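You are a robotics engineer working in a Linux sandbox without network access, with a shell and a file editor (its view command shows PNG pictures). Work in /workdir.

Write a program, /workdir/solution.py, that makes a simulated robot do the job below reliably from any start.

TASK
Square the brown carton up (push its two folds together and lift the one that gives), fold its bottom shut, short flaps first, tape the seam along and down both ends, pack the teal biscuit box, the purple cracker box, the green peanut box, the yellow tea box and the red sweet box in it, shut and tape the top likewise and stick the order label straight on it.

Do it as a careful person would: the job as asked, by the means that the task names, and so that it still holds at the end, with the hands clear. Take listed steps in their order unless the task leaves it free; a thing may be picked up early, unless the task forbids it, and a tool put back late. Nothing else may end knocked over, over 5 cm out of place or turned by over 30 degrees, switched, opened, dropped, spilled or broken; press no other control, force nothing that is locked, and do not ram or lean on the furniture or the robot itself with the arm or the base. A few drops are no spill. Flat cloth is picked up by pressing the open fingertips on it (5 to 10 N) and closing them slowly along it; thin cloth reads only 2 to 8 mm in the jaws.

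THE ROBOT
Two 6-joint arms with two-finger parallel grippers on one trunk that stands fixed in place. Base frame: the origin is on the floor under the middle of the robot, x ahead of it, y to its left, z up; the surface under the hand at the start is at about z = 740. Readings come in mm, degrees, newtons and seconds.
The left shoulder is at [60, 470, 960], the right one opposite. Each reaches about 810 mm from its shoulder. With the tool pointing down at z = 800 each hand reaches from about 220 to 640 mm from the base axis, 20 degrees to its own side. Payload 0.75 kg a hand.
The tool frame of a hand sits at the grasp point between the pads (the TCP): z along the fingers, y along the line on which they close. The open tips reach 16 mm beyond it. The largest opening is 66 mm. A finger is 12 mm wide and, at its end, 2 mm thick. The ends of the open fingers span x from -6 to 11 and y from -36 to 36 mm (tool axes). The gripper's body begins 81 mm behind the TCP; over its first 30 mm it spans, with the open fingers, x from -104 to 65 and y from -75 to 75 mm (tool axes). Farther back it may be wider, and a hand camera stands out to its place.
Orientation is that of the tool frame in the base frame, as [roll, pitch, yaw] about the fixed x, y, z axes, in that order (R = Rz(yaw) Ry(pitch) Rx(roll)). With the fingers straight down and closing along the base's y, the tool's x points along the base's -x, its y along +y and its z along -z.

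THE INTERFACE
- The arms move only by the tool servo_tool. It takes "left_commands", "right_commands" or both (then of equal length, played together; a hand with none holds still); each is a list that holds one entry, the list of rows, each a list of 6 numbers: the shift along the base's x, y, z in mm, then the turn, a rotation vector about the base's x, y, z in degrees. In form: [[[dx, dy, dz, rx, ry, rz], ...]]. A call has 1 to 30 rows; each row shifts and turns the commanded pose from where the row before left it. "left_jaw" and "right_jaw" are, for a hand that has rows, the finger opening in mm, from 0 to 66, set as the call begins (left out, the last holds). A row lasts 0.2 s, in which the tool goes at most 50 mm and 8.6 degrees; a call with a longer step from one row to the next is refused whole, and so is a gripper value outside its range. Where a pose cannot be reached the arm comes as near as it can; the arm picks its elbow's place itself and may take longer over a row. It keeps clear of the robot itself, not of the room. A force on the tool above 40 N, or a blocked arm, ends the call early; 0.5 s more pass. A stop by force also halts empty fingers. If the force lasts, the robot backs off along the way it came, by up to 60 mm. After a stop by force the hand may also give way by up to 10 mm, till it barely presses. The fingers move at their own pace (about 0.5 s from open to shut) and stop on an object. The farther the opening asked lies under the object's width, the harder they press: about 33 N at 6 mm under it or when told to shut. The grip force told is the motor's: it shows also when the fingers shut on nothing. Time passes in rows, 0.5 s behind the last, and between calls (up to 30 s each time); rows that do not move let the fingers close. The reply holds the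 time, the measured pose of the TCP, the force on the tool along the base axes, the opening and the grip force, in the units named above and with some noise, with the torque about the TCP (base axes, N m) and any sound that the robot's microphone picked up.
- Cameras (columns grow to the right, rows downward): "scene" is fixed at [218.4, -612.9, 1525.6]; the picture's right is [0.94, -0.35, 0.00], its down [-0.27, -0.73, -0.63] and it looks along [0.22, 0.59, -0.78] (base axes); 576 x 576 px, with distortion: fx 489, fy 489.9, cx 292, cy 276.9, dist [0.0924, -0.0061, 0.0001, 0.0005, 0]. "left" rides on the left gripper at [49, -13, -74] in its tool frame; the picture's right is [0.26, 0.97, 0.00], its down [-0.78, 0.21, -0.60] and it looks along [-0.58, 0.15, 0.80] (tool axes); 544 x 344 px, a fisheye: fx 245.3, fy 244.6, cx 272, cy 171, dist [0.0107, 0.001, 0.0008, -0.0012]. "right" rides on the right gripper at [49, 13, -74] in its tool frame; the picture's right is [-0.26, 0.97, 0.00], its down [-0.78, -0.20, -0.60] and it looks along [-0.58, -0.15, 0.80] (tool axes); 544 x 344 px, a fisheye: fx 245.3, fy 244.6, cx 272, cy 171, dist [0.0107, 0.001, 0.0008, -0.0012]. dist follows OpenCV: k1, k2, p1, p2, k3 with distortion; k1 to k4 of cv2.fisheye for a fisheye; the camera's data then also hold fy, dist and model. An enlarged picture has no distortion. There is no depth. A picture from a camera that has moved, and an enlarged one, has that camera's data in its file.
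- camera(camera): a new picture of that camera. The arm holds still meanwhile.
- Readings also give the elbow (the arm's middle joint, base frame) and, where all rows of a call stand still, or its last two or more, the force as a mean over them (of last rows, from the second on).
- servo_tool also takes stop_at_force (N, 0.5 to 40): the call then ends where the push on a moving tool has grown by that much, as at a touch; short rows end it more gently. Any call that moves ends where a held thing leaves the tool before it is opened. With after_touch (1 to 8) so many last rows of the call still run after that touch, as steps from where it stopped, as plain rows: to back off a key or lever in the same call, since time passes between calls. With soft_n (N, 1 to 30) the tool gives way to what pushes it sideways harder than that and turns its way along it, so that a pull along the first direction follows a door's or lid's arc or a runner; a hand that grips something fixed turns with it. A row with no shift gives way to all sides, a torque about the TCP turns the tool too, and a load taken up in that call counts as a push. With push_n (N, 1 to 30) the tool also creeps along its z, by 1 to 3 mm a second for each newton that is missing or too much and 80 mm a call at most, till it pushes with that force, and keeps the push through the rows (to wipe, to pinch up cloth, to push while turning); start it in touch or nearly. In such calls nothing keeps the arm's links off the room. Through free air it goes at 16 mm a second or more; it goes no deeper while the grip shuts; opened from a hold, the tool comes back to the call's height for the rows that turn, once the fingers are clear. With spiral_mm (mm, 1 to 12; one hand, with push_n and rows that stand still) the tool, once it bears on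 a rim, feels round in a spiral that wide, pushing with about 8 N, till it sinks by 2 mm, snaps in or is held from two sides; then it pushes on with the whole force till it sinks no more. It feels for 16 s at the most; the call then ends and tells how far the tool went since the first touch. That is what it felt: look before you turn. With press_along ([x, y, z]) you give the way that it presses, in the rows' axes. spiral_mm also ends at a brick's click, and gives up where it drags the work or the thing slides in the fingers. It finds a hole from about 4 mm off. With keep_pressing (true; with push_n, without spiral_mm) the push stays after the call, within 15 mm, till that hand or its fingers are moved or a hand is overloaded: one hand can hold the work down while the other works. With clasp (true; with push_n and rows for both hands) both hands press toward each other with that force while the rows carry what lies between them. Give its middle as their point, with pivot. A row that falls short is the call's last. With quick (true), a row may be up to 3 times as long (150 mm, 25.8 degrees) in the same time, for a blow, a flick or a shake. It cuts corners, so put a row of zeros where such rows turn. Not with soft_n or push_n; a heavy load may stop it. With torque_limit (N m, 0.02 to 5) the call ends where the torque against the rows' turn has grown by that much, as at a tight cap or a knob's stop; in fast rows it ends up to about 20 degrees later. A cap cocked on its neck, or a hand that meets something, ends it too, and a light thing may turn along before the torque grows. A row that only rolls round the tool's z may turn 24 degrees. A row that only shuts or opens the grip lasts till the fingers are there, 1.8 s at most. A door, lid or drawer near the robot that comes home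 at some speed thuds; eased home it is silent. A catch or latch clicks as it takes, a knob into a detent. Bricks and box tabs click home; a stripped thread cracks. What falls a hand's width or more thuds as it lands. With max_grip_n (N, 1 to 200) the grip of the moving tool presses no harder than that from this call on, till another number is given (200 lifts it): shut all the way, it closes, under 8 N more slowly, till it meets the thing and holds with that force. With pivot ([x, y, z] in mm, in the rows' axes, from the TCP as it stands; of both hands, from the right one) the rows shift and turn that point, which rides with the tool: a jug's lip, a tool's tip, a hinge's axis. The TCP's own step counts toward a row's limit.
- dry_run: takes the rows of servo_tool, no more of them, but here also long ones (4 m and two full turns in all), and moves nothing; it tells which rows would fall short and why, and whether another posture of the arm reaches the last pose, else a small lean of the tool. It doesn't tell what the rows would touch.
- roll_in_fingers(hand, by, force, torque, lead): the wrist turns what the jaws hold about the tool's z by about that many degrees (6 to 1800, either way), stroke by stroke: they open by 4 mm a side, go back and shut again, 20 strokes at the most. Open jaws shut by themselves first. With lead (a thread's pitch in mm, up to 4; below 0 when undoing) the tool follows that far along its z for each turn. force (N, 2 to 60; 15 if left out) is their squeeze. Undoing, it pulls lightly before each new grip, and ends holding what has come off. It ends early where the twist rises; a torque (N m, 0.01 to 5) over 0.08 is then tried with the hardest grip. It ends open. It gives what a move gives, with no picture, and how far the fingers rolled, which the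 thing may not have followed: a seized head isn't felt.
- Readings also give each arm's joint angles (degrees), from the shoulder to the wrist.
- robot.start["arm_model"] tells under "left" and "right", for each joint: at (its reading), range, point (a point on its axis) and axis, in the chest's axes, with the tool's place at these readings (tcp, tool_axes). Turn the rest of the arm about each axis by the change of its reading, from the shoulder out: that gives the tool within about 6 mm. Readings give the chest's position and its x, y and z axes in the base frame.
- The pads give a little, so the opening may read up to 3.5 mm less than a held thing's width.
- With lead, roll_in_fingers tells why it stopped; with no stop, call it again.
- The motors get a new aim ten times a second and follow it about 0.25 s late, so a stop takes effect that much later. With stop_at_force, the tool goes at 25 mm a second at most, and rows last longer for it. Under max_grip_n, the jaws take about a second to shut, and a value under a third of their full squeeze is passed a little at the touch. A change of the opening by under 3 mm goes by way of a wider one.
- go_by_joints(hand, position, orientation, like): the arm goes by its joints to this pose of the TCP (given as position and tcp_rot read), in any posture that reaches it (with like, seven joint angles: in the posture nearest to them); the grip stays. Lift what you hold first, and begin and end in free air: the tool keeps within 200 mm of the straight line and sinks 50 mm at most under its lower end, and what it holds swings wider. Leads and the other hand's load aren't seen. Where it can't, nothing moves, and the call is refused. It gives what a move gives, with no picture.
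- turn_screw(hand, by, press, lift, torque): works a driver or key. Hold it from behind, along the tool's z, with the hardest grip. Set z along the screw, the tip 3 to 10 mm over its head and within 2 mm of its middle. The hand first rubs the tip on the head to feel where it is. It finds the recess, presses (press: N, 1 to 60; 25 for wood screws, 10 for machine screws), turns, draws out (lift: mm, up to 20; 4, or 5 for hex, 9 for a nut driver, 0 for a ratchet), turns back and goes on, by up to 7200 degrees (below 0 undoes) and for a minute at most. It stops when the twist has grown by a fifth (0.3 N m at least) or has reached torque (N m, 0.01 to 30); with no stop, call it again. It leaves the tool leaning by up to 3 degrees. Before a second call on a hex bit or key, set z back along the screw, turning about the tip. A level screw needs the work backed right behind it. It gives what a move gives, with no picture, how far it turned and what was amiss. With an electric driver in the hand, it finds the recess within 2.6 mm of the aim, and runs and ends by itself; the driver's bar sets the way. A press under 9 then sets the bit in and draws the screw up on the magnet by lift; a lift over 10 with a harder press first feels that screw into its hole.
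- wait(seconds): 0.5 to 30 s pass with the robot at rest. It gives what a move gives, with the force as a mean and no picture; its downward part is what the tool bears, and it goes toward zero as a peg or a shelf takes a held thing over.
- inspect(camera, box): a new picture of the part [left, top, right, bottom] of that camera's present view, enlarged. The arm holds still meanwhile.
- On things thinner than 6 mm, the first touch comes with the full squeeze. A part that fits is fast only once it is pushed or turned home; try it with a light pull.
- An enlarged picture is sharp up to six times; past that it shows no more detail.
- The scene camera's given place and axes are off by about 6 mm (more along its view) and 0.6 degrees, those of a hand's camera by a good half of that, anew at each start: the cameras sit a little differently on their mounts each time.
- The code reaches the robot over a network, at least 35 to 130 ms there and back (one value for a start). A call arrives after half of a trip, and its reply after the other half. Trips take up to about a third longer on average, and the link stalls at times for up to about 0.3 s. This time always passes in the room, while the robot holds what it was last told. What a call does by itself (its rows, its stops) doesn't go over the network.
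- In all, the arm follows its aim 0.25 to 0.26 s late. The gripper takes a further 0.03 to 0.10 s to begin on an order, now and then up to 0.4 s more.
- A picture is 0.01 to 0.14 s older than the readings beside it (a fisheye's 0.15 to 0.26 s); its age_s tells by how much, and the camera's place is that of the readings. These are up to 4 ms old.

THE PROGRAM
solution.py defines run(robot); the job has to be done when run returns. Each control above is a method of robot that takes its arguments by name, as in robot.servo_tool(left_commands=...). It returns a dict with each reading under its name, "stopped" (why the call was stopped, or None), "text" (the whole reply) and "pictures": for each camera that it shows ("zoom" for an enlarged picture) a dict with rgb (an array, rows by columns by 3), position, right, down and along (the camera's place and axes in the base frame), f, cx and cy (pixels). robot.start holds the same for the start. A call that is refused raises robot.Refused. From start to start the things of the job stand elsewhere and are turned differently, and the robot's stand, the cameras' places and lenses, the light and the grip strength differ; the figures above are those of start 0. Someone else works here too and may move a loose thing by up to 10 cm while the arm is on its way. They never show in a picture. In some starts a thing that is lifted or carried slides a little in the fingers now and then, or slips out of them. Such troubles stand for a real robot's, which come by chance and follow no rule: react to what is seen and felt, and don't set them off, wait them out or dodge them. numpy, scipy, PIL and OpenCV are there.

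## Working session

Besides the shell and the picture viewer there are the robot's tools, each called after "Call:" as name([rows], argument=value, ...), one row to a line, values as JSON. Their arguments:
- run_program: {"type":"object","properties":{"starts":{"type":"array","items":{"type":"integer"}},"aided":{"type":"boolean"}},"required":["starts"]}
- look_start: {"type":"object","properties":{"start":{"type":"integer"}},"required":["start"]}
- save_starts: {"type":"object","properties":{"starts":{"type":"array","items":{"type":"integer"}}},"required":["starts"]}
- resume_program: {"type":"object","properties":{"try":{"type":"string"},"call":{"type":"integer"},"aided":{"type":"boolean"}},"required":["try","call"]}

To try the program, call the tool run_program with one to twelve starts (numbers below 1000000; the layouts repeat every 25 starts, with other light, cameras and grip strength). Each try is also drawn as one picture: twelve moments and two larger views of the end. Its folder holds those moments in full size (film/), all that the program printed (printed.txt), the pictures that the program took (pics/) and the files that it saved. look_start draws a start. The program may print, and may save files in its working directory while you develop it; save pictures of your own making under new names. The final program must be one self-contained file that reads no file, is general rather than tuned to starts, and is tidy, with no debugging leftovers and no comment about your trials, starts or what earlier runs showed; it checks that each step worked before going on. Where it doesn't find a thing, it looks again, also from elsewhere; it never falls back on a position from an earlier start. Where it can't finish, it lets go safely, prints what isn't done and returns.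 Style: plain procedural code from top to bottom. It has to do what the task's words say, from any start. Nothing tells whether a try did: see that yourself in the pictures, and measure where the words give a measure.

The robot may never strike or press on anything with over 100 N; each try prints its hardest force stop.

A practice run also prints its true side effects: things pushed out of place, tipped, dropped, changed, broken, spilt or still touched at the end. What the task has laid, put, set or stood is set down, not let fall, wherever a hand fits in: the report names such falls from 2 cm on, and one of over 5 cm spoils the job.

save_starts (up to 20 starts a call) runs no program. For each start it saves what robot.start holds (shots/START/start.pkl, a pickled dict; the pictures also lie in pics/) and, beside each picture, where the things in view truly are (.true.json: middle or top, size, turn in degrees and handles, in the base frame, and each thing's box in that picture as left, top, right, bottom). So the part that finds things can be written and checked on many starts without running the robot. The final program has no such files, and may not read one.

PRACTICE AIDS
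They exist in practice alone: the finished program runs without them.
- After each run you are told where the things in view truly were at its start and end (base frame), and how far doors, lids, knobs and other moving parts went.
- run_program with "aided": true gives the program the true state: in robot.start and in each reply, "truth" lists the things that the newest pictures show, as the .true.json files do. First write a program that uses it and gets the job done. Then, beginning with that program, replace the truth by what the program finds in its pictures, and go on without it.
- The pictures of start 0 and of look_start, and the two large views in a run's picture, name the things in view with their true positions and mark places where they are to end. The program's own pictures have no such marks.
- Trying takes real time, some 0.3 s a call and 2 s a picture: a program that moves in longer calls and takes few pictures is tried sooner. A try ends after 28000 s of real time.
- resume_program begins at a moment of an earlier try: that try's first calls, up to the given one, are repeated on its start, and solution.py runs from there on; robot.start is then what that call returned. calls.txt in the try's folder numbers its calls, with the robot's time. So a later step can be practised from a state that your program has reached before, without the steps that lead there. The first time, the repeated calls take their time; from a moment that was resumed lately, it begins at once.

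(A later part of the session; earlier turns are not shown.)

```bash
cd /workdir && cat src/15_room.py src/20_calib.py
```

```text
# ---------------------------------------------------------------- keeping clear of things

def block(T, size):
    return SimpleNamespace(pose=T, half=vec(*size) / 2)


def between(low, high):
    return block(pose((vec(*low) + high) / 2), vec(*high) - low)


def placed(T, blocks):
    return [block(T @ b.pose, 2 * b.half) for b in blocks]


def surface(blocks, step=17):
    """Points all over the blocks."""
    points = [np.zeros((0, 3))]
    for b in blocks:
        grid = np.array(list(itertools.product(*(np.linspace(-1, 1, math.ceil(2 * h / step) + 1) for h in b.half))))
        points.append(apply(b.pose, grid[(np.abs(grid) == 1).any(1)] * b.half))
    return np.vstack(points)


def furniture():
    poster = pose((810, 0, 850), frame((-0.87, 0, 0.49), (0, 1, 0)))
    return {"table": [between((255, -1500, TABLE - 100), (1000, 1500, TABLE))],
            "bench": [between((-300, -900, 0), (172, 900, 832))],
            "poster": placed(poster, [between((-130, -1500, -100), (260, 1500, 0))])}


def hand_blocks(arm):
    """The gripper's body with both cameras and the wrist, in the tool frame."""
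    return [between((-23, -75, -99), (19, 75, -75)), between((-40, -22, -135), (28, 22, -95)),
            block(pose((-90, 0, -116), ry(24)), (48, 50, 26)), between((-70, -12, -135), (-40, 12, -112)),
            block(pose((40, 13 * MIRROR[arm], -83)), (46, 22, 20)), between((-34, -34, -222), (34, 34, -135))]


@functools.cache
def hand_points(arm, jaw):
    fingers = [(x, side * (jaw / 2 + y), 16 - back) for back in range(0, 90, 8) for side in (-1, 1)
               for x in (-3 - min(0.38 * back, 26), 8 + min(0.27 * back, 18))
               for y in (0.07 * back, 2 + min(0.42 * back, 22))]
    return np.vstack([fingers, surface(hand_blocks(arm))])


def arm_blocks(arm, q, jaw):
    """The whole arm with its load, in the base frame."""
    T, joints, axes = chain(arm, q)
    links = [block(pose((a + b) / 2, frame(b - a, axes[1])), (width, width, norm(b - a) + 40))
             for a, b, width in ((joints[1], joints[2], 90), (joints[2], joints[3], 60))]
    fingers = [between((-6 - x, -jaw / 2 - y, z - 30), (10 + x, jaw / 2 + y, z))
               for x, y, z in ((6, 10, 16), (16, 20, -14), (20, 24, -44))]
    return links + placed(T, hand_blocks(arm) + fingers + S.load[arm].blocks)


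def stacked(blocks):
    poses = np.array([b.pose for b in blocks])
    return poses[:, :3, :3], np.einsum("bji,bj->bi", poses[:, :3, :3], poses[:, :3, 3]), np.array([b.half for b in blocks])


def obstacles(arm, ignore=()):
    other = ARMS[arm == "left"]
    room = {**S.room, other: arm_blocks(other, S.q[other], opening(other))}
    return stacked([b for name, blocks in room.items() if name not in ignore for b in blocks])


def distances(points, stack):
    """For each of the stacked blocks the distance of the nearest point; negative inside."""
    axes, centres, half = stack
    out = np.abs(points @ axes - centres[:, None]) - half[:, None]
    return (norm(np.maximum(out, 0)) + np.minimum(out.max(-1), 0)).min(1)


def clearance(arm, q, stack, jaw, load=EMPTY):
    T, joints, _ = chain(arm, q)
    points = apply(T, np.vstack([hand_points(arm, round(jaw)), load.points]))
    near = distances(points[::12], stack) < 110
    hand = distances(points, [part[near] for part in stack]).min(initial=60)
    return min(hand, distances(np.linspace(joints[2], joints[3], 8), stack).min() - 32)


def follow(arm, q, way):
    """The joint angles along straight lines through the poses, or None where the arm cannot do that smoothly."""
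    path = [q]
    for start, end in zip(way, way[1:]):
        step = difference(start, end)
        count = math.ceil(max(norm(step[:3]) / 25, norm(step[3:]) / 8, 1))
        for t in np.arange(1, count + 1) / count:
            path.append(nearest(arm, stepped(start, step * t), path[-1]))
            if path[-1] is None or np.abs(path[-1] - path[-2]).max() > 30:
                return None
    return path


def ease(path):
    """How far, in degrees, a path keeps from the joints' limits, the straight elbow and the straight wrist."""
    path = np.array(path)
    return min(margin(path), path[:, 2].min() - ELBOW_OFFSET - 12, 2 * np.abs(path[:, 4]).min() - 10)


def choose(arm, options, jaw, ignore=(), load=EMPTY, least=3):
    """The best of several options, each with a way of poses and a cost; None if the arm can follow none of them.

    The option is given its first and last joint angles and a score.
    """
    stack, paths, best = obstacles(arm, ignore), [], None
    for option in options:
        for q in solutions(arm, option.way[0]):
            path = follow(arm, q, option.way) if ease([q]) > 4 else None
            if path and ease(path) > 4:
                paths.append((min(ease(path), 14) - 0.02 * (abs(q[3]) + abs(q[5]) / 2) - option.cost, path, option))
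    for merit, path, option in sorted(paths, key=lambda entry: -entry[0]):
        if best and merit + 16 <= best.score:
            break
        room = 16
        for q in path[::-1]:
            room = min(room, clearance(arm, q, stack, jaw, load)) if room >= least else room
        if room >= least and (not best or merit + room > best.score):
            best = SimpleNamespace(**vars(option), first=path[0], last=path[-1], score=merit + room)
    return best


def option(way, cost=0.0, **more):
    return SimpleNamespace(way=way, cost=cost, **more)


def route(arm, target, jaw):
    """Joint angles to go through on the way to the target: the shortest clear way over a few likely postures."""
    stack, load, start = obstacles(arm), S.load[arm], S.q[arm]
    ends = [(forward(arm, q)[:3, 3], clearance(arm, q, stack, jaw, load)) for q in (start, target)]

    def clear(q):
        T = forward(arm, q)
        wanted = min(26, *(room - 3 + 0.12 * norm(T[:3, 3] - at) for at, room in ends))
        return seated(T, load) and clearance(arm, q, stack, jaw, load) > wanted

    def length(a, b):
        return max(norm(forward(arm, a)[:3, 3] - forward(arm, b)[:3, 3]), 3.5 * np.abs(a - b).max())

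    nodes, random = [start, target], np.random.default_rng(0)
    for q in (start, target):
        T = forward(arm, q)
        ways_out = [UP * 40, UP * 90, UP * 170, UP * 260, -T[:3, 2] * 50, UP * 80 - T[:3, 2] * 100]
        nodes += [nearest(arm, shifted(T, out), q) for out in ways_out]
    for _ in range(70):
        nodes.append(start + (target - start) * random.random() + random.normal((0, -20, 0, 0, 0, 0), (22, 20, 22, 30, 30, 30)))
    nodes = nodes[:2] + [q for q in nodes[2:] + [PARK] if q is not None and margin(q) > 4 and clear(q)]
    costs = np.array([[length(a, b) + 40 for b in nodes] for a in nodes])
    proven = set()
    while True:
        before = dijkstra(costs, indices=1, return_predecessors=True)[1]
        if before[0] < 0:
            raise Trouble(f"the {arm} arm finds no clear way")
        path = [0]
        while path[-1] != 1:
            path.append(before[path[-1]])
        for i, j in zip(path, path[1:]):
            steps = np.linspace(nodes[i], nodes[j], math.ceil(costs[i, j] / 18) + 1)[1:-1]
            if (i, j) not in proven and not all(map(clear, random.permutation(steps))):
                costs[i, j] = costs[j, i] = np.inf
                break
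            proven.add((i, j))
        else:
            return [nodes[i] for i in path[1:]]


def run_way(arm, path, jaw=None, **options):
    """Like go, for a way on which nothing should stop the hand."""
    reason = go(arm, path, jaw, **options)
    if reason:
        raise Trouble(f"the {arm} arm was stopped: {reason}")


def both(left, right, **options):
    reason = move(left, right, **options)
    if reason:
        raise Trouble(f"the arms were stopped: {reason}")


def travel(arm, target, jaw=None, speed=38):
    """Takes the arm through free air to these joint angles."""
    run_way(arm, route(arm, target, max(opening(arm), jaw or 0)), jaw, speed=speed, turn=speed / 5)


def park(*arms):
    for arm in arms:
        if np.abs(S.q[arm] - PARK).max() > 1:
            travel(arm, PARK)


def approach(arm, options, jaw, what, ignore=(), least=3):
    """Takes the arm to the beginning of the best option and returns that."""
    best = choose(arm, options, jaw, ignore, S.load[arm], least)
    if not best:
        raise Trouble(f"the {arm} hand cannot get at {what}")
    travel(arm, best.first, None if S.load[arm].blocks else jaw)
    return best


def load_of(blocks, weight, centre, contact=FINGERTIP, seat=0):
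    """What a hand carries, in its tool frame. With seat (1 or -1) its weight has to turn it that way round y."""
    return SimpleNamespace(blocks=blocks, points=surface(blocks, 22), weight=weight, centre=centre, contact=contact, seat=seat)


def seated(T, load):
    return load.seat * np.cross(T[:3, :3] @ load.centre, -UP * load.weight) @ T[:3, 1] > -90


# ---------------------------------------------------------------- cameras and their calibration

SURVEY = np.array([[29, 32, 60, 0, 86, 91], [79, 9, 124, -77, 73, 161], [56, -9, 141, -53, 79, 38],
                   [67, -4, 126, -80, 66, -12], [27, 29, 72, 32, 82, -8], [10, 37, 66, 59, 88, -140],
                   [-19, -21, 148, 75, 54, -38]], float)
TEXTURED_PLANES = ((pose((0, 0, 770)), (250, 760, -700, 420)),
                   (pose((810, 0, 850), frame((-0.87, 0, 0.49), (0, 1, 0))), (-130, 160, -900, 400)))
OPEN_FINGERS = ([(0, 116), (55, 124), (196, 94), (198, 132), (144, 242), (114, 320), (130, 344), (0, 344)],
                [(349, 132), (332, 160), (351, 260), (356, 344), (544, 344), (534, 236), (505, 216), (470, 214)])


def true_camera(view, offset, mount, scene_error):
    if view.camera == "scene":
        return stepped(view.given, scene_error)
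    arm = view.camera
    local = inverse(forward(arm, view.q)) @ view.given
    return forward(arm, view.q + offset[arm]) @ stepped(local, mount[arm])


def as_view(camera, picture):
    u, _, vt = np.linalg.svd(np.column_stack([picture[k] for k in ("right", "down", "along")]))
    view = SimpleNamespace(camera=camera, rgb=np.ascontiguousarray(picture["rgb"]),
                           given=pose(picture["position"], u @ vt), model=picture.get("model"),
                           dist=picture.get("dist"), centre=vec(picture["cx"], picture["cy"]),
                           focal=vec(picture["f"], picture.get("fy", picture["f"])),
                           q=None if camera == "scene" else read_joints(camera))
    view.pose = true_camera(view, S.offset, S.mount, S.scene_error)
    view.free = np.ones(view.rgb.shape[:2], np.uint8)
    if view.model == "fisheye":
        free = cv2.circle(0 * view.free, (272, 171), 266, 1, -1)
        cv2.fillPoly(free, [np.array(finger) for finger in OPEN_FINGERS], 0)
        view.free = free if camera == "left" else free[:, ::-1].copy()
    return view


def look(camera):
    return as_view(camera, call("camera", camera=camera)["pictures"][camera])


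def distortion(view, r):
    """The factor by which the lens stretches the radius r."""
    if not view.model:
        return 1 + 0 * r
    k = view.dist if view.model == "fisheye" else (view.dist[0], view.dist[1], view.dist[4], 0)
    r2 = r * r
    return 1 + r2 * (k[0] + r2 * (k[1] + r2 * (k[2] + r2 * k[3])))


def project(view, points):
    """Picture coordinates; pixel (0, 0) has its middle at (0, 0)."""
    p = (np.asarray(points, float) - view.pose[:3, 3]) @ view.pose[:3, :3]
    across = np.hypot(p[..., 0], p[..., 1]) + 1e-9
    r = np.minimum(np.arctan2(across, p[..., 2]), 1.5)
    if view.model != "fisheye":
        r = np.tan(np.minimum(r, 1.1))
    return p[..., :2] * (r * distortion(view, r) / across)[..., None] * view.focal + view.centre - 0.5


def local_rays(view, pixels):
    p = (np.asarray(pixels, float) + 0.5 - view.centre) / view.focal
    seen = r = norm(p) + 1e-9
    for _ in range(6):
        r = seen / distortion(view, r)
    angle = r if view.model == "fisheye" else np.arctan(r)
    return np.concatenate([p * (np.sin(angle) / seen)[..., None], np.cos(angle)[..., None]], -1)


def rays(view, pixels):
    return local_rays(view, pixels) @ view.pose[:3, :3].T


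def sample(image, pixels, smooth=cv2.INTER_LINEAR):
    """The image's values at these places; zero outside it."""
    flat = pixels.reshape(-1, 2).astype(np.float32)
    padded = np.vstack([flat, np.zeros((1024 - len(flat) % 1024, 2), np.float32)]).reshape(-1, 1024, 2)
    values = cv2.remap(image, padded, None, smooth).reshape(-1, *image.shape[2:])
    return values[:len(flat)].reshape(*pixels.shape[:-1], *image.shape[2:])


def plane_features(view, plane, extent, step=1.2):
    """Keypoints of the picture as it would look from straight above the plane."""
    x, y = np.meshgrid(np.arange(extent[0], extent[1], step), np.arange(extent[3], extent[2], -step))
    points = apply(plane, np.dstack([x, y, 0 * x]))
    pixels = project(view, points)
    flat = sample(cv2.cvtColor(view.rgb, cv2.COLOR_RGB2GRAY), pixels, cv2.INTER_CUBIC)
    usable = sample(view.free, pixels, cv2.INTER_NEAREST) * (unit(view.pose[:3, 3] - points) @ plane[:3, 2] > 0.3)
    sift = cv2.SIFT_create(1200, contrastThreshold=0.02)
    keys, marks = sift.detectAndCompute(flat, cv2.erode(usable, np.ones((7, 7))))
    if marks is None:
        keys, marks = [], np.zeros((0, 128), np.float32)
    at = (np.array([k.pt for k in keys]).reshape(-1, 2) - 0.25) * step
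    points = apply(plane, np.column_stack([extent[0] + at[:, 0], extent[3] - at[:, 1], 0 * at[:, 0]]))
    return SimpleNamespace(points=points, rays=local_rays(view, project(view, points)),
                           marks=np.sqrt(marks / marks.sum(1, keepdims=True)), turns=vec(*[k.angle for k in keys]))


def matched_points(views, features, strict):
    """Points seen in three or more views: for each sighting its view, its point's number, its ray and its place."""
    first = np.cumsum([0] + [len(f.points) for f in features])
    links = [np.zeros((0, 2), int)]
    for (i, a), (j, b) in itertools.combinations(enumerate(features), 2):
        if min(len(a.points), len(b.points)) < 5:
            continue
        alike = a.marks @ b.marks.T
        alike[norm(a.points[:, None] - b.points) > (60 if strict else 130)] = 0
        alike[np.abs(wrap(a.turns[:, None] - b.turns)) > 25] = 0
        if strict:
            A, B = views[i].pose, views[j].pose
            planes = unit(np.cross(A[:3, 3] - B[:3, 3], a.rays @ A[:3, :3].T))
            alike[np.abs(planes @ B[:3, :3] @ b.rays.T) > 0.015] = 0
        partner, (second, best) = alike.argmax(1), np.partition(alike, -2, axis=1)[:, -2:].T
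        good = (alike.argmax(0)[partner] == np.arange(len(partner))) & (1 - best < 0.5 * (1 - np.maximum(second, 0.8)))
        if good.sum() >= 4:
            links.append(np.column_stack([first[i] + np.flatnonzero(good), first[j] + partner[good]]))
    links = np.vstack(links)
    label = connected_components(coo_matrix((np.ones(len(links)), links.T), shape=(first[-1],) * 2), False)[1]
    kept = np.flatnonzero(np.bincount(label)[label] >= 3)
    return (np.searchsorted(first, kept, "right") - 1, label[kept],
            np.vstack([f.rays for f in features])[kept], np.vstack([f.points for f in features])[kept])


def adjust(views, bundle, heights=None):
    """Fits joint offsets, camera mounts and points to the sightings. Returns the sightings' errors in pixels."""
    def cameras(x, among):
        return [true_camera(v, dict(zip(ARMS, (x[:6], x[6:12]))), dict(zip(ARMS, (x[12:18], x[18:24]))), x[24:])
                for v in among]

    spread = np.r_[[1, 1, 1, 3, 3, 3] * 2, [2.5, 2.5, 2.5, 0.3, 0.3, 0.3] * 2, [8, 8, 8, 0.6, 0.6, 0.6]] / 2
    x = np.concatenate([*S.offset.values(), *S.mount.values(), S.scene_error])
    view_of, point_of, points = bundle.view, bundle.point, bundle.points
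    side = unit(np.cross(bundle.rays, (0, 1, 0)))
    sides = np.stack([side, np.cross(bundle.rays, side)], 1) * 245
    for n in range(18):
        poses = np.array(cameras(x, views))
        moves = np.array([[difference(a, b) * 100 for a, b in zip(poses, cameras(x + 0.01 * e, views))]
                          for e in np.eye(30)]).transpose(1, 2, 0)
        axes = np.einsum("nij,nkj->nki", poses[view_of, :3, :3], sides)
        line = points[point_of] - poses[view_of, :3, 3]
        miss = np.einsum("nki,ni->nk", axes, unit(line))
        weight = (1 + (norm(miss) / max(0.7, 20 * 0.6 ** n)) ** 2) ** (-0.5 if n < 7 else -1)
        by_point = (axes - miss[..., None] * unit(line)[:, None]) * (weight / norm(line))[:, None, None]
        by_turn = np.radians(np.cross(axes, unit(line)[:, None])) * weight[:, None, None]
        by_x = np.concatenate([-by_point, by_turn], 2) @ moves[view_of]
        errors = miss * weight[:, None]
        own, mixed = np.tile(np.eye(3) * 1e-5, (len(points), 1, 1)), np.zeros((len(points), 3, 30))
        pull = np.zeros((len(points), 3))
        np.add.at(own, point_of, by_point.transpose(0, 2, 1) @ by_point)
        np.add.at(mixed, point_of, by_point.transpose(0, 2, 1) @ by_x)
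        np.add.at(pull, point_of, np.einsum("nki,nk->ni", by_point, errors))
        if heights is not None:
            known = heights > 0
            own[known, 2, 2] += 0.5
            pull[known, 2] += 0.5 * (points[known, 2] - heights[known])
        own = np.linalg.inv(own)
        flat = by_x.reshape(-1, 30)
        normal = flat.T @ flat + np.diag(spread ** -2.0) - mixed.reshape(-1, 30).T @ (own @ mixed).reshape(-1, 30)
        slope = flat.T @ errors.ravel() + x / spread ** 2 - np.einsum("nij,ni->j", own @ mixed, pull)
        step = -np.linalg.solve(normal, slope)
        x = x + step
        points -= np.einsum("nij,nj->ni", own, pull + mixed @ step)
    S.offset, S.mount, S.scene_error = dict(zip(ARMS, (x[:6], x[6:12]))), dict(zip(ARMS, (x[12:18], x[18:24]))), x[24:]
    for view, T in zip(views, cameras(x, views)):
        view.pose = T
    return norm(miss)


def calibrate(views):
    """Finds the joints' zero errors and the cameras' true places from what the views have in common."""
    features = [[plane_features(view, *plane) for view in views] for plane in TEXTURED_PLANES]
    for strict in (False, True):
        found = [matched_points(views, of_plane, strict) for of_plane in features]
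        labels = np.concatenate([2 * f[1] + k for k, f in enumerate(found)])
        view_of, _, directions, places = (np.concatenate(part) for part in zip(*found))
        point_of = np.unique(labels, return_inverse=True)[1]
        if len(point_of) < 200:
            raise Trouble("the pictures have too little in common to calibrate the arms")
        points = np.array([np.median(places[point_of == k], 0) for k in range(point_of.max() + 1)])
        bundle = SimpleNamespace(view=view_of, point=point_of, rays=directions, points=points)
        bundle.errors = adjust(views, bundle)
    return bundle


def survey():
    """Pictures of the table from both hands in very different postures, and from the fixed camera."""
    views = []
    for q in SURVEY:
        if move(q, q, speed=45, turn=8, jaws=dict.fromkeys(ARMS, 66), hold=1):
            raise Trouble("an arm was stopped while looking round")
        views += [look(arm) for arm in ARMS]
    move(PARK, PARK, speed=45, turn=8)
    return views + [look("scene")]
```

```bash
cd /workdir && cat src/00_base.py src/10_robot.py src/30_things.py
```

```text
"""Erects a carton, tapes its bottom, packs five boxes, tapes its top and labels it.

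Units are mm, degrees and newtons. A pose is a 4x4 matrix in the base frame.
"""
import functools
import itertools
import math
from types import SimpleNamespace

import cv2
import numpy as np
from scipy.sparse import coo_matrix
from scipy.sparse.csgraph import connected_components, dijkstra
from scipy.spatial import cKDTree
from scipy.spatial.transform import Rotation

TABLE = 740.0
ARMS = ("left", "right")
MIRROR = {"left": -1.0, "right": 1.0}
SHOULDER = {"left": np.array([60.0, 470, 960]), "right": np.array([60.0, -470, 960])}
UPPER_ARM, FOREARM, HAND, ELBOW_OFFSET = 305.94, 300.0, 199.7, 11.31
JOINT_LOW = np.array([-175, -104, ELBOW_OFFSET, -175, -105, -175.0])
JOINT_HIGH = np.array([175, 70, 178, 175, 112, 175.0])
STIFFNESS = np.array([62, 220, 230, 60, 100, 20.0])  # N m per radian
SAG = np.array([0, 0.15, 0.15, 0.68, 0.43, 0])  # degrees per N m of the arm's own weight
FRICTION = np.array([0.18, 0.5, 0.42, 0.25, 0.2, 0.25])  # degrees of lag
LOAD_FRICTION = np.array([0, 0.04, 0, 0, 0, 0])  # degrees of lag per N m
FINGERTIP = np.array([2.5, 0, 16])
UP = np.array([0, 0, 1.0])
PARK = np.array([5, -48, 136, 0, 72, 0.0])
EMPTY = SimpleNamespace(blocks=[], points=np.zeros((0, 3)), weight=0, centre=np.zeros(3), contact=FINGERTIP, seat=0)

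S = SimpleNamespace()  # what the program knows about the robot and the things


class Trouble(Exception):
    """A step did not work out."""


# ---------------------------------------------------------------- geometry

def vec(*values):
    return np.array(values, float)


def unit(v):
    v = np.asarray(v, float)
    return v / np.linalg.norm(v, axis=-1, keepdims=True)


def norm(v):
    return np.linalg.norm(v, axis=-1)


def sin(angle):
    return math.sin(math.radians(angle))


def cos(angle):
    return math.cos(math.radians(angle))


def wrap(angle, period=360):
    return (angle + period / 2) % period - period / 2


def heading(v):
    return math.degrees(math.atan2(v[1], v[0]))


def rx(a):
    return np.array([[1, 0, 0], [0, cos(a), -sin(a)], [0, sin(a), cos(a)]])


def ry(a):
    return np.array([[cos(a), 0, sin(a)], [0, 1, 0], [-sin(a), 0, cos(a)]])


def rz(a):
    return np.array([[cos(a), -sin(a), 0], [sin(a), cos(a), 0], [0, 0, 1]])


def rotation(rotvec):
    return cv2.Rodrigues(np.radians(np.asarray(rotvec, float)))[0]


def rotvec(R):
    return Rotation.from_matrix(R).as_rotvec(degrees=True)


def pose(p=(0, 0, 0), R=np.eye(3)):
    T = np.eye(4)
    T[:3, :3], T[:3, 3] = R, p
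    return T


def inverse(T):
    return pose(-T[:3, :3].T @ T[:3, 3], T[:3, :3].T)


def apply(T, points):
    return np.asarray(points, float) @ T[:3, :3].T + T[:3, 3]


def shifted(T, v):
    return pose(T[:3, 3] + v, T[:3, :3])


def about(point, R):
    """The turn R about a point."""
    return pose(point - R @ np.asarray(point, float), R)


def frame(z, y):
    x = unit(np.cross(y, z))
    return np.column_stack([x, np.cross(unit(z), x), unit(z)])


def difference(T0, T1):
    return np.r_[T1[:3, 3] - T0[:3, 3], rotvec(T1[:3, :3] @ T0[:3, :3].T)]


def stepped(T, step):
    return pose(T[:3, 3] + step[:3], rotation(step[3:]) @ T[:3, :3])


def aim(towards, tilt, roll=0):
    """Fingers leaning by tilt from straight down; at roll 0 they close level, camera underneath."""
    return rz(towards) @ ry(-tilt) @ np.diag([-1.0, 1, -1]) @ rz(roll)


def tip(point, R, local=FINGERTIP):
    """The tool pose that has the middle between the fingertips, or another point of the hand, at this point."""
    return pose(point - R @ local, R)


# ---------------------------------------------------------------- kinematics

def chain(arm, q):
    """The tool pose, and a point on each joint's axis with that axis."""
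    s = MIRROR[arm]
    R1 = rz(s * q[0])
    R2 = R1 @ ry(q[1])
    R3 = R2 @ ry(q[2])
    R4 = R3 @ rz(s * q[3])
    R6 = R4 @ ry(q[4]) @ rz(s * q[5])
    elbow = SHOULDER[arm] + R2 @ vec(60, 0, 300)
    wrist = elbow + R3[:, 2] * FOREARM
    points = np.array([SHOULDER[arm], SHOULDER[arm], elbow, wrist, wrist, wrist])
    axes = np.array([s * UP, R1[:, 1], R1[:, 1], s * R3[:, 2], R4[:, 1], s * R6[:, 2]])
    return pose(wrist + R6[:, 2] * HAND, R6), points, axes


def forward(arm, q):
    return chain(arm, q)[0]


def solutions(arm, T):
    """The joint angles for a tool pose, with the wrist bent either way."""
    s = MIRROR[arm]
    w = T[:3, 3] - T[:3, 2] * HAND - SHOULDER[arm]
    c = (w @ w - UPPER_ARM ** 2 - FOREARM ** 2) / (2 * UPPER_ARM * FOREARM)
    if abs(c) > 1:
        return []
    bend = math.degrees(math.acos(c))
    lean = heading((w[2], math.hypot(w[0], w[1]))) - heading((UPPER_ARM + FOREARM * c, FOREARM * sin(bend)))
    M = (rz(heading(w)) @ ry(lean + bend)).T @ T[:3, :3]
    q4, q6 = heading(M[:, 2]), heading((-M[2, 0], M[2, 1]))
    q5 = math.degrees(math.acos(min(1, max(-1, M[2, 2]))))
    base = (s * heading(w), lean - ELBOW_OFFSET, bend + ELBOW_OFFSET)
    return [vec(*base, s * q4, q5, s * q6), vec(*base, s * wrap(q4 + 180), -q5, s * wrap(q6 + 180))]


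def nearest(arm, T, q):
    """The joint angles for a tool pose that follow on from q, or None."""
    options = [q + wrap(k - q) for k in solutions(arm, T)]
    return min(options, key=lambda k: np.abs(k - q).sum(), default=None)


def margin(q):
    """How far the joints are from their limits."""
    return min((q - JOINT_LOW).min(), (JOINT_HIGH - q).min())


def torques(arm, q, force, local):
    """The joint torques (N m) with which a point of the hand presses with this force."""
    T, points, axes = chain(arm, q)
    return (np.cross(apply(T, local) - points, force) * axes).sum(1) / 1000


def weight_torques(arm, q):
    T, points, axes = chain(arm, q)
    shoulder, elbow, wrist = points[1:4]
    masses = ((7.8, shoulder + 0.7 * (elbow - shoulder), 2), (7.4, elbow + 0.55 * (wrist - elbow), 3),
              (7.6, apply(T, (-7, 0, -104)), 6))
    return sum((np.cross(at - points, UP * newtons) * axes).sum(1) * (np.arange(6) < joints)
               for newtons, at, joints in masses) / 1000


# ---------------------------------------------------------------- moving the soft arms

def call(name, **arguments):
    reply = getattr(S.robot, name)(**arguments)
    if "left_position" in reply:
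        S.reading = reply
    return reply


def read_pose(arm):
    R = Rotation.from_euler("xyz", S.reading[arm + "_tcp_rot"], degrees=True).as_matrix()
    return pose(S.reading[arm + "_position"], R)


def read_joints(arm):
    return np.delete(np.array(S.reading[arm + "_joint angles"], float), 2)


def where(arm):
    """Where the tool truly is."""
    q = read_joints(arm)
    return forward(arm, q + S.offset[arm]) @ inverse(forward(arm, q)) @ read_pose(arm)


def goal(arm):
    """Where the tool was last sent, without the lead that makes it press."""
    return forward(arm, S.q[arm])


def opening(arm):
    return S.reading[arm + "_gripper_width"]


def felt(arm):
    return np.array(S.reading[arm + "_contact_force"], float)


def restart_from_reading(arm):
    S.command[arm] = read_pose(arm)
    S.q[arm] = read_joints(arm) + S.offset[arm]
    S.force[arm] = np.zeros(3)
    S.trim[arm] = np.zeros(6)


def fix_command(arm):
    """Makes the robot's command equal to the one that is kept here. Only in free air."""
    T = S.command[arm]
    call("go_by_joints", hand=arm, position=T[:3, 3].tolist(), like=list(S.reading[arm + "_joint angles"]),
         orientation=Rotation.from_matrix(T[:3, :3]).as_euler("xyz", degrees=True).tolist())


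def take_over(robot):
    """Sets both arms' commands to known poses."""
    S.robot, S.reading = robot, robot.start
    S.offset, S.mount, S.trim, S.slack = ({arm: np.zeros(6) for arm in ARMS} for _ in range(4))
    S.load = dict.fromkeys(ARMS, EMPTY)
    S.command, S.q, S.force = {}, {}, {}
    S.scene_error, S.room, S.boxes = np.zeros(6), furniture(), {}
    for arm in ARMS:
        restart_from_reading(arm)
    for arm in ARMS:
        fix_command(arm)


def pressing(target, force):
    """A waypoint at which the hand presses on the work with this force."""
    return target, np.asarray(force, float)


def spell_out(starts, paths, speed, turn):
    """Rows of (joint angles, force) for each arm. Poses are joined by straight lines, joint angles evenly."""
    rows = {arm: [starts[arm]] for arm in paths}
    for k in range(max(map(len, paths.values()))):
        legs, count = {}, 1
        for arm, path in paths.items():
            point = path[min(k, len(path) - 1)]
            target, force = point if isinstance(point, tuple) else (point, np.zeros(3))
            q0, force0 = rows[arm][-1]
            T0 = forward(arm, q0)
            if target.ndim == 1:
                way = [forward(arm, q0 + (target - q0) * t) for t in np.linspace(0, 1, 9)]
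                steps = 8 * np.array([difference(a, b) for a, b in zip(way, way[1:])])
                size = max(norm(steps[:, :3]).max() / speed, norm(steps[:, 3:]).max() / turn,
                           np.abs(target - q0).max() / (1.5 * turn))
                step = target - q0
            else:
                step = difference(T0, target)
                size = max(norm(step[:3]) / speed, norm(step[3:]) / turn)
            count = max(count, math.ceil(size - 1e-6), math.ceil(norm(force - force0) / 6))
            legs[arm] = target.ndim, q0, T0, step, force0, force
        for arm, (kind, q0, T0, step, force0, force) in legs.items():
            for t in np.arange(1, count + 1) / count:
                q = q0 + step * t if kind == 1 else nearest(arm, stepped(T0, step * t), rows[arm][-1][0])
                if q is None:
                    raise Trouble(f"the {arm} arm does not reach")
                rows[arm].append((q, force0 + (force - force0) * t))
    return rows


def servo_pose(arm, q, force, slack, trim):
    """The command that brings the arm to q against its weight, its friction and the work."""
    load = S.load[arm]
    weight = weight_torques(arm, q)
    work = torques(arm, q, force, load.contact) + torques(arm, q, UP * load.weight, load.centre)
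    lead = SAG * weight + np.degrees(work / STIFFNESS) + (FRICTION + LOAD_FRICTION * np.abs(weight)) * slack
    return forward(arm, q - S.offset[arm] + trim + lead)


def move(left=None, right=None, speed=36, turn=7, jaws=None, hold=0, **limits):
    """Runs the arms through their waypoints together. Tells why it was stopped, if it was."""
    paths = {arm: path if isinstance(path, list) else [path]
             for arm, path in zip(ARMS, (left, right)) if path is not None}
    rows = spell_out({arm: (S.q[arm], S.force[arm]) for arm in paths}, paths, speed, turn)
    plan, last = [], {arm: (S.command[arm], S.slack[arm], S.trim[arm]) for arm in paths}
    for k in range(1, len(next(iter(rows.values())))):
        now = {}
        for arm in paths:
            q, force = rows[arm][k]
            change = q - rows[arm][k - 1][0]
            slack = np.clip(last[arm][1] + change / 0.25, -1, 1)
            trim = last[arm][2] * np.exp(-np.abs(change) / 15)
            now[arm] = servo_pose(arm, q, force, slack, trim), slack, trim
        steps = {arm: difference(last[arm][0], now[arm][0]) for arm in paths}
        parts = max(1, *(math.ceil(max(norm(s[:3]) / 49, norm(s[3:]) / 8.5)) for s in steps.values()))
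        plan += [{arm: (steps[arm] / parts, *now[arm], *rows[arm][k]) for arm in paths}] * parts
        last = now
    plan += [{arm: (np.zeros(6), *plan[-1][arm][1:]) for arm in paths}] * hold
    for first in range(0, len(plan), 30):
        batch = plan[first:first + 30]
        arguments = {arm + "_commands": [[row[arm][0].tolist() for row in batch]] for arm in paths}
        arguments.update({arm + "_jaw": float(width) for arm, width in (jaws or {}).items()})
        for arm in paths:
            for row in batch:
                S.command[arm] = stepped(S.command[arm], row[arm][0])
            S.slack[arm], S.trim[arm], S.q[arm], S.force[arm] = batch[-1][arm][2:]
        reply = call("servo_tool", **arguments, **limits)
        if reply["stopped"] or "out of reach" in reply["text"]:
            for arm in paths:
                restart_from_reading(arm)
            return reply["stopped"] or "out of reach"
    return None


def go(arm, path, jaw=None, **options):
    return move(**{arm: path}, jaws=None if jaw is None else {arm: jaw}, **options)


def settle(*arms, within=2.0):
    """Trims the commands till the hands, in free air, truly are where they were sent."""
    for _ in range(3):
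        off = [arm for arm in arms if norm(where(arm)[:3, 3] - goal(arm)[:3, 3]) > within]
        if not off:
            return
        for arm in off:
            reached = nearest(arm, where(arm), S.q[arm])
            error = S.q[arm] - (read_joints(arm) + S.offset[arm] if reached is None or abs(reached[4]) < 15 else reached)
            error[np.abs(error) < (0.08, 0.08, 0.1, 0.25, 0.25, 0.4)] = 0
            reverses = error * S.slack[arm] < 0
            S.trim[arm] = S.trim[arm] + error * np.where(reverses, 0.5, 1)
            S.slack[arm] = np.where(error == 0, S.slack[arm], np.sign(error))
        move(**{arm: pressing(S.q[arm], S.force[arm]) for arm in off})


def posture(arm, T):
    """The joint angles for a tool pose that keep farthest from the limits."""
    options = sorted(solutions(arm, T), key=lambda q: abs(q[3]) + 0.5 * abs(q[5]) + 1000 * (margin(q) < 2))
    if not options or margin(options[0]) < 2:
        raise Trouble(f"the {arm} arm does not reach")
    return options[0]


# ---------------------------------------------------------------- the things
# A standing carton's frame lies on the table under its middle: u (x) along it to the left, v (y) towards the robot.

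HALF_LONG, HALF_WIDE, HEIGHT, CARD, FLAP = 113.5, 78.5, 115, 3.5, 76
LEGS = 74  # how much higher it stands while it is bottom up, on its open top flaps
RIGHT_END, LEFT_END, NEAR, FAR = range(4)
SIDES = ((180, 111.75, 109, 147), (0, 111.75, 109, 147), (90, 76.75, 113, 224), (-90, 76.75, 113, 224))  # way out, reach, hinge height, width
BOXES = {"teal": vec(115, 50, 36), "purple": vec(110, 48, 40), "green": vec(90, 45, 34),
         "yellow": vec(80, 52, 42), "red": vec(70, 40, 26)}
LABEL, LABEL_HEIGHT = vec(114, 76), 815
ROLL, ROLLER, ROLLER_RADIUS, GUN_HEIGHT = vec(35.5, 8.5, 0), vec(141.5, -50.5, 0), 12, 769
GUN = [block(pose(ROLL - UP * 2, rz(a)), (106, 42, 54)) for a in (0, 45, 90, 135)] + [
    between((-154, -28, -15), (-33, -7, 15)), between((129, -62, -29), (153, -24, 29)), between((60, -55, -29), (135, -20, 25))]


def on_table(x, y, turn, height=0):
    return pose((x, y, TABLE + height), rz(turn))


def turn_of(T):
    return heading(T[:3, 0])


def standing(W, legs, flaps=(0, 0, 0, 0)):
    return SimpleNamespace(pose=W, legs=legs, flaps=list(flaps))


def flap_frame(carton, side, angle):
    """On the middle of a flap's hinge: x out of its outer face, z towards its free edge."""
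    way_out, reach, height, _ = SIDES[side]
    return carton.pose @ pose(UP * (carton.legs + height), rz(way_out)) @ pose((reach, 0, 0), ry(-angle))


def carton_blocks(carton):
    blocks = [block(carton.pose @ pose(UP * (carton.legs + CARD)), (2 * HALF_LONG, 2 * HALF_WIDE, 2 * CARD))]
    for side, angle in enumerate(carton.flaps):
        height, width = carton.legs + SIDES[side][2], SIDES[side][3]
        blocks.append(block(flap_frame(carton, side, 0) @ pose(-UP * height / 2), (CARD, width + CARD, height)))
        blocks.append(block(flap_frame(carton, side, angle) @ pose(UP * FLAP / 2), (CARD, width, FLAP)))
    return blocks


def note_carton(carton):
    S.carton, S.room["carton"] = carton, carton_blocks(carton)
    return carton


def note_box(name, T):
    S.boxes[name], S.room[name] = T, [block(T, BOXES[name])]
    return T


def note_gun(G):
    S.gun, S.room["gun"] = G, placed(G, GUN)
    return G


def note_neighbours(G):
    """The things of another job stand to the right of the gun: a low tray in front, taller parts behind it."""
    y = G[1, 3]
    S.room["neighbours"] = [between((200, -1200, 700), (900, y - 90, 792)), between((480, -1200, 700), (900, y - 108, 862))]


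def note_label(L):
    """The label's frame has x along it, away from the end that overhangs the feeder."""
    S.label, S.room["feeder"] = L, placed(L, [between((-36, -58, -75), (88, 58, 0)), between((-57, -38, -2), (0, 38, 0))])
    return L
```

```bash
cd /workdir && cat src/60_flaps.py src/70_tape.py src/75_flip.py
```

```text
# ---------------------------------------------------------------- folding the flaps
# A finger presses a flap's edge straight down while it follows the edge's arc, so the light carton does not slide.

def edge_of(carton, side, angle, along, reach=FLAP):
    return apply(flap_frame(carton, side, angle), (CARD / 2, along, reach))


def short_flap_way(carton, side, tilt, across):
    """One of the open fingers leans over the flap's edge and pushes it shut; then the two go down astride its hinge."""
    sign, way = (1 if side == LEFT_END else -1), []
    for angle in (0, 6, 12, 22, 35, 50, 65, 80, 95):
        R = carton.pose[:3, :3] @ ry(-sign * np.interp(angle, (50, 95), (30, 0))) @ aim(-90, tilt)
        back = 18 if angle <= 50 else 0
        face = vec(2.5, -sign * (35 + 0.42 * back), 16 - back)
        way.append(tip(edge_of(carton, side, angle, sign * across, FLAP if back else 57), R, face))
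    for u, below in ((90, 12), (92, 35), (101, 35)):
        way.append(carton.pose @ tip(vec(sign * u, across, carton.legs + SIDES[side][2] - below), aim(-90, tilt)))
    return [shifted(way[0], UP * 45), shifted(way[0], UP * 10), *way]


def short_flap_options(carton, side):
    return [option(short_flap_way(carton, side, tilt, across), abs(tilt - 24) / 4) for tilt, across in ((18, -20), (24, -30), (30, -40))]


def fold_short_flap(side):
    """The card springs back, so the flap is squeezed far past shut and held there for a while."""
    *way, astride, low, squeeze = approach("right", short_flap_options(find_carton(), side), 66, "a short flap", ["carton"]).way
    run_way("right", way[1], speed=15)
    settle("right")
    run_way("right", [pressing(T, -UP * force) for T, force in zip(way[2:], (3, 7, 7, 7, 7, 6, 5, 4, 4))]
            + [pressing(astride, -UP * 5)], speed=8, turn=4)
    mark("astride")
    run_way("right", pressing(low, -UP * 5), 50, speed=8)
    mark("low")
    run_way("right", squeeze, 22, speed=4, hold=3, max_grip_n=15)
    mark("squeezed")
    call("wait", seconds=10)
    run_way("right", [low, astride], 50, speed=8, max_grip_n=200)
    run_way("right", [shifted(astride, UP * 50), shifted(astride, UP * 130)], 66, speed=20)
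    S.carton.flaps[side] = 90
    note_carton(S.carton)
    mark("left")


def long_flap_way(carton, side, steepest, skew):
    """The undersides of the spread fingers lie across the flap's edge."""
    way = []
    for angle in (0, 5, 10, 20, 30, 40, 50, 60, 70, *((80, 86) if side == NEAR else (76,))):
        tilt = min(steepest, 134 - angle) if side == NEAR else 60
        edge = edge_of(carton, side, angle, 10 if side == NEAR else -10) - carton.pose[:3, 1] * CARD / 2 * (1 if side == NEAR else -1)
        way.append(tip(edge, carton.pose[:3, :3] @ aim(-90, tilt) @ rotation(unit((1, 0, 0.27)) * skew), vec(13.4, 0, -4)))
    return [shifted(way[0], UP * 40), shifted(way[0], UP * 10), *way]


def long_flap_options(carton, side):
    return [option(long_flap_way(carton, side, tilt, skew), (84 - tilt) / 4 + abs(skew) / 5)
            for tilt in ((84, 73, 62) if side == NEAR else (84,)) for skew in (0, -12, 12, -22, 22)]


def fold_long_flap(side):
    way = approach("right", long_flap_options(find_carton(), side), 36, "a long flap", ["carton"]).way
    run_way("right", way[1], speed=15)
    settle("right")
    run_way("right", [pressing(way[2], -UP * 3)] + [pressing(T, -UP * 8.5) for T in way[3:]], speed=8, turn=4)
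    mark("long")
    if side == NEAR:
        call("wait", seconds=4)
        run_way("right", shifted(way[-2], UP * 110 + S.carton.pose[:3, 1] * 20))
    S.carton.flaps[side] = 50 if side == NEAR else 88
    note_carton(S.carton)


def on_top(carton, u, v, above, towards, tilt):
    return carton.pose @ tip(vec(u, v, carton.legs + HEIGHT + above), aim(towards, tilt))


def holding_options(carton):
    """The left hand's spread fingertips on both long flaps, at the left end."""
    return [option([on_top(carton, 84, 0, above, 180, tilt) for above in (70, 32, 4, 0)], abs(tilt - 48) / 3) for tilt in (40, 48, 56)]


def hold_flaps():
    way = approach("left", holding_options(find_carton()), 62, "the long flaps", ["carton"]).way
    run_way("left", way[1])
    settle("left")
    run_way("left", [way[2], pressing(way[3], -UP * 18)], speed=10)
    run_way("right", [goal("right"), shifted(goal("right"), UP * 40 - S.carton.pose[:3, 0] * 20)], speed=15)
    S.carton.flaps = [90] * 4
    note_carton(S.carton)
    mark("held")


# ---------------------------------------------------------------- taping

GUN_GRASP = pose((-46, -17.7, -3), ry(-33) @ aim(0, 0, 180))
GUN_HELD = pose((-51, -17.7, -6), ry(-50) @ aim(0, 0, 180))  # lifted, it swings till its handle rests on the hand


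def hold_gun(grasp):
    S.grasp, to_tool = grasp, inverse(grasp)
    S.load["right"] = load_of(placed(to_tool, GUN), 5.5, apply(to_tool, (20, 0, 0)), apply(to_tool, ROLLER), seat=-1)
    S.room.pop("gun", None)


def put_gun_back():
    T = S.gun_home @ GUN_GRASP
    best = approach("right", [option([shifted(T, UP * up), shifted(T, UP * 75)], up / 50) for up in (110, 160)], 22, "the gun's place")
    run_way("right", best.way[1])
    settle("right", within=4)
    run_way("right", shifted(T, UP * 45), speed=15)
    S.load["right"] = EMPTY
    run_way("right", [pressing(shifted(T, UP * 25), UP * 3), pressing(shifted(T, UP * 2), UP)], speed=6, hold=2)
    run_way("right", goal("right"), 50, hold=2)
    run_way("right", shifted(T, UP * 60), speed=15)
    note_gun(S.gun_home)


def gun_at(carton, u, above, lean):
    """The tool pose that has the roller's axis over the seam, this far above the top, with the gun leaning along it."""
    R = carton.pose[:3, :3] @ ry(-lean) @ np.column_stack([(0, 0, -1), (-1, 0, 0), (0, 1, 0)])
    return tip(apply(carton.pose, (u, 0, carton.legs + HEIGHT + above)), R, ROLLER) @ S.grasp


def gun_options(G):
    T = G @ GUN_GRASP
    return [option([shifted(T, UP * up), shifted(T, UP * 45), T], up / 50) for up in (70, 130)]


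def fetch_gun():
    approach("right", gun_options(S.gun), 50, "the tape gun", ["gun"])
    T = find_gun() @ GUN_GRASP
    run_way("right", shifted(T, UP * 40))
    settle("right")
    run_way("right", T, speed=12)
    run_way("right", T, 0, hold=3)
    mark("gun gripped")
    run_way("right", [pressing(shifted(T, UP * 30), UP * 5.5), pressing(shifted(T, UP * 110), UP * 5.5)], speed=15)
    hold_gun(GUN_HELD)
    S.force["right"] = np.zeros(3)
    mark("gun lifted")


def taping_way(carton):
    """Up the right end, along the seam and down the left end, hopping over the edges: the stages of the gun's way."""
    wall = HALF_LONG + ROLLER_RADIUS
    stages = dict(start=[(-wall - 25, 30, 8), (-wall - 14, -47, 8)], first_end=[(-wall, -47, 8), (-wall, -7, 8)],
                  hop_up=[(-wall - 4, -3, 8), (-wall - 3, 21, 8), (-103, 21, 8)], first_half=[(-103, 12, 8), (-50, 12, 8)],
                  second_half=[(0, 12, 0), (98, 12, 0)],
                  hop_down=[(98, 22, 0), *((108, 22, lean) for lean in (-10, -22, -34, -46, -58)), (wall + 7, 16, -58), (wall + 7, -7, -58)],
                  last_end=[(wall, -7, -58), (wall, -42, -58)], cut=[(wall, -42, lean) for lean in (-49, -40, -32)],
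                  away=[(wall + 40, -40, -32), (wall + 30, 50, -25), (40, 70, 0)])
    return SimpleNamespace(**{name: [gun_at(carton, *place) for place in places] for name, places in stages.items()})


def taping_options(carton):
    return [option([T for stage in vars(taping_way(carton)).values() for T in stage])]


def steadying_options(carton):
    """The left hand's closed fingertips on the far edge of the top, clear of the gun."""
    return [option([on_top(carton, 60, -62, above, towards, tilt) for above in (45, 6, 0)], abs(towards - 130) / 3 + (tilt - 58) / 2)
            for towards in (120, 130, 140) for tilt in (58, 66)]


def tape_seam():
    carton = find_carton()
    way, (u, v) = taping_way(carton), carton.pose[:3, :2].T

    def roll(stage, force, speed):
        run_way("right", [pressing(T, force) for T in stage], speed=speed, turn=5, hold=1)

    approach("right", taping_options(carton), opening("right"), "the seam", ["carton", "left"], least=-5)
    run_way("right", way.start, speed=20)
    settle("right")
    run_way("right", way.first_end[0], speed=4)
    roll(way.first_end[:1], u * 9, 4)
    mark("touch")
    roll(way.first_end[1:], u * 9, 5)
    mark("first end")
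    run_way("right", way.hop_up, speed=6)
    settle("right")
    roll(way.first_half[:1], -UP * 8, 4)
    roll(way.first_half[1:], -UP * 8, 8)
    mark("first half")
    run_way("left", [goal("left"), shifted(goal("left"), UP * 30)], speed=15)
    steady = approach("left", steadying_options(carton), 0, "the carton's top", ["carton", "right"]).way
    run_way("left", [steady[1], pressing(steady[2], -UP * 18)], speed=10)
    mark("steady")
    roll(way.second_half, -UP * 8, 8)
    mark("second half")
    run_way("right", way.hop_down, speed=6)
    settle("right")
    roll(way.last_end[:1], -u * 10, 4)
    mark("touch")
    roll(way.last_end[1:], -u * 10, 5)
    mark("last end")
    roll(way.cut, -u * 8, 5)
    mark("cut")
    run_way("right", way.away[0], speed=8)
    run_way("right", way.away[1:], speed=20)
    mark("away")
    run_way("left", steady[::-1], speed=20)


# ---------------------------------------------------------------- turning the carton over

CLASP_HEIGHT, CLASP_LIFT, CLASP_FORCE = 112, 165, 8


def turning_over(start, end, sense):
    """The poses of the carton's frame, raised to the height at which it is clasped: up, round and down."""
    stages = [(0, CLASP_HEIGHT), *((t, CLASP_LIFT) for t in np.linspace(0, 1, 13)), (1, CLASP_LIFT - 15),
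              (1, LEGS + HEIGHT - CLASP_HEIGHT)]
    poses = [stepped(start, difference(start, end) * t) @ pose(UP * height, rx(sense * 180 * t)) for t, height in stages]
    for C in poses[1:-2]:
        C[0, 3] += max(0, 350 - apply(C, (HALF_LONG, 0, 0))[0])
    return poses


def clasp_way(poses, side, turns):
    """A hand's way on the carton's left (1) or right (-1) end, from clear of the wall to clear of it again."""
    way = [C @ tip(vec(side * HALF_LONG, 0, 0), R) for C, R in zip(poses, turns)]
    return [shifted(way[0], poses[0][:3, 0] * 18 * side + UP * 8), *way, shifted(way[-1], poses[-1][:3, 0] * 15 * side + UP * 10)]


def driver_options(start, end):
    """The left hand turns the carton with its spread fingertips, on which it rocks to keep off the table."""
    options = []
    for sense, roll, first, last in itertools.product((1, -1), (0, 180), (15, 30, 42), (20, 32, 45)):
        pitches = [first] + [0] * 13 + [-0.7 * last, -last]
        way = clasp_way(turning_over(start, end, sense), 1, [aim(180, 90 - pitch, roll) for pitch in pitches])
        options.append(option(way, (first + last) / 20))
    return options


def pivot_options(poses):
    """The carton turns on the right hand's closed fingertips."""
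    options = []
    for oblique, tilt, roll in itertools.product((-45, -35, -20), (50, 60, 70), (-60, 0, 60, 120, 180)):
        R = aim(oblique, tilt, roll)
        if apply(tip(vec(0, 0, 0), R), surface(hand_blocks("right")))[:, 0].max() < -18:
            way = clasp_way(poses, -1, itertools.repeat(R))
            options.append(option(way, 25 * (1 - cos(oblique) * sin(tilt))))
    return options


def clasp(left_way, right_way, poses):
    """Both hands press on the carton's ends while they go their ways."""
    left, right = ([pressing(T, sign * CLASP_FORCE * C[:3, 0]) for T, C in zip(way[1:], poses)]
                   for way, sign in ((left_way, -1), (right_way, 1)))
    settle(*ARMS)
    both([left_way[1], left[0]], [right_way[1], right[0]], speed=6, hold=2)
    mark("clasped")
    both(left[1:], right[1:], speed=11, turn=5, hold=2)
    mark("moved")
    both(left_way[-2:], right_way[-2:], speed=8)


def turn_over(place):
    start = find_carton().pose
    driver = approach("left", driver_options(start, place), 60, "the carton's left end", ["carton"])
    poses = turning_over(start, place, 0)
    clasp(driver.way, approach("right", pivot_options(poses), 0, "the carton's right end", ["carton"]).way, poses)
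    note_carton(standing(place, 0))


def sliding_options(start, end):
    """The left hand's spread fingertips and the right hand's closed ones shove the upright carton along the table."""
    poses = [stepped(start, difference(start, end) * t) @ pose(UP * 70) for t in np.linspace(0, 1, 5)]
    return poses, [option(clasp_way(poses, 1, itertools.repeat(aim(180, tilt))), abs(tilt - 50) / 5) for tilt in (35, 42, 50, 60)]


def slide_carton(place):
    poses, options = sliding_options(find_carton().pose, place)
    driver = approach("left", options, 60, "the carton's left end", ["carton"])
    pivot = approach("right", pivot_options(poses), 0, "the carton's right end", ["carton"])
    clasp(driver.way, pivot.way, poses)
    note_carton(standing(place, 0, S.carton.flaps))
```

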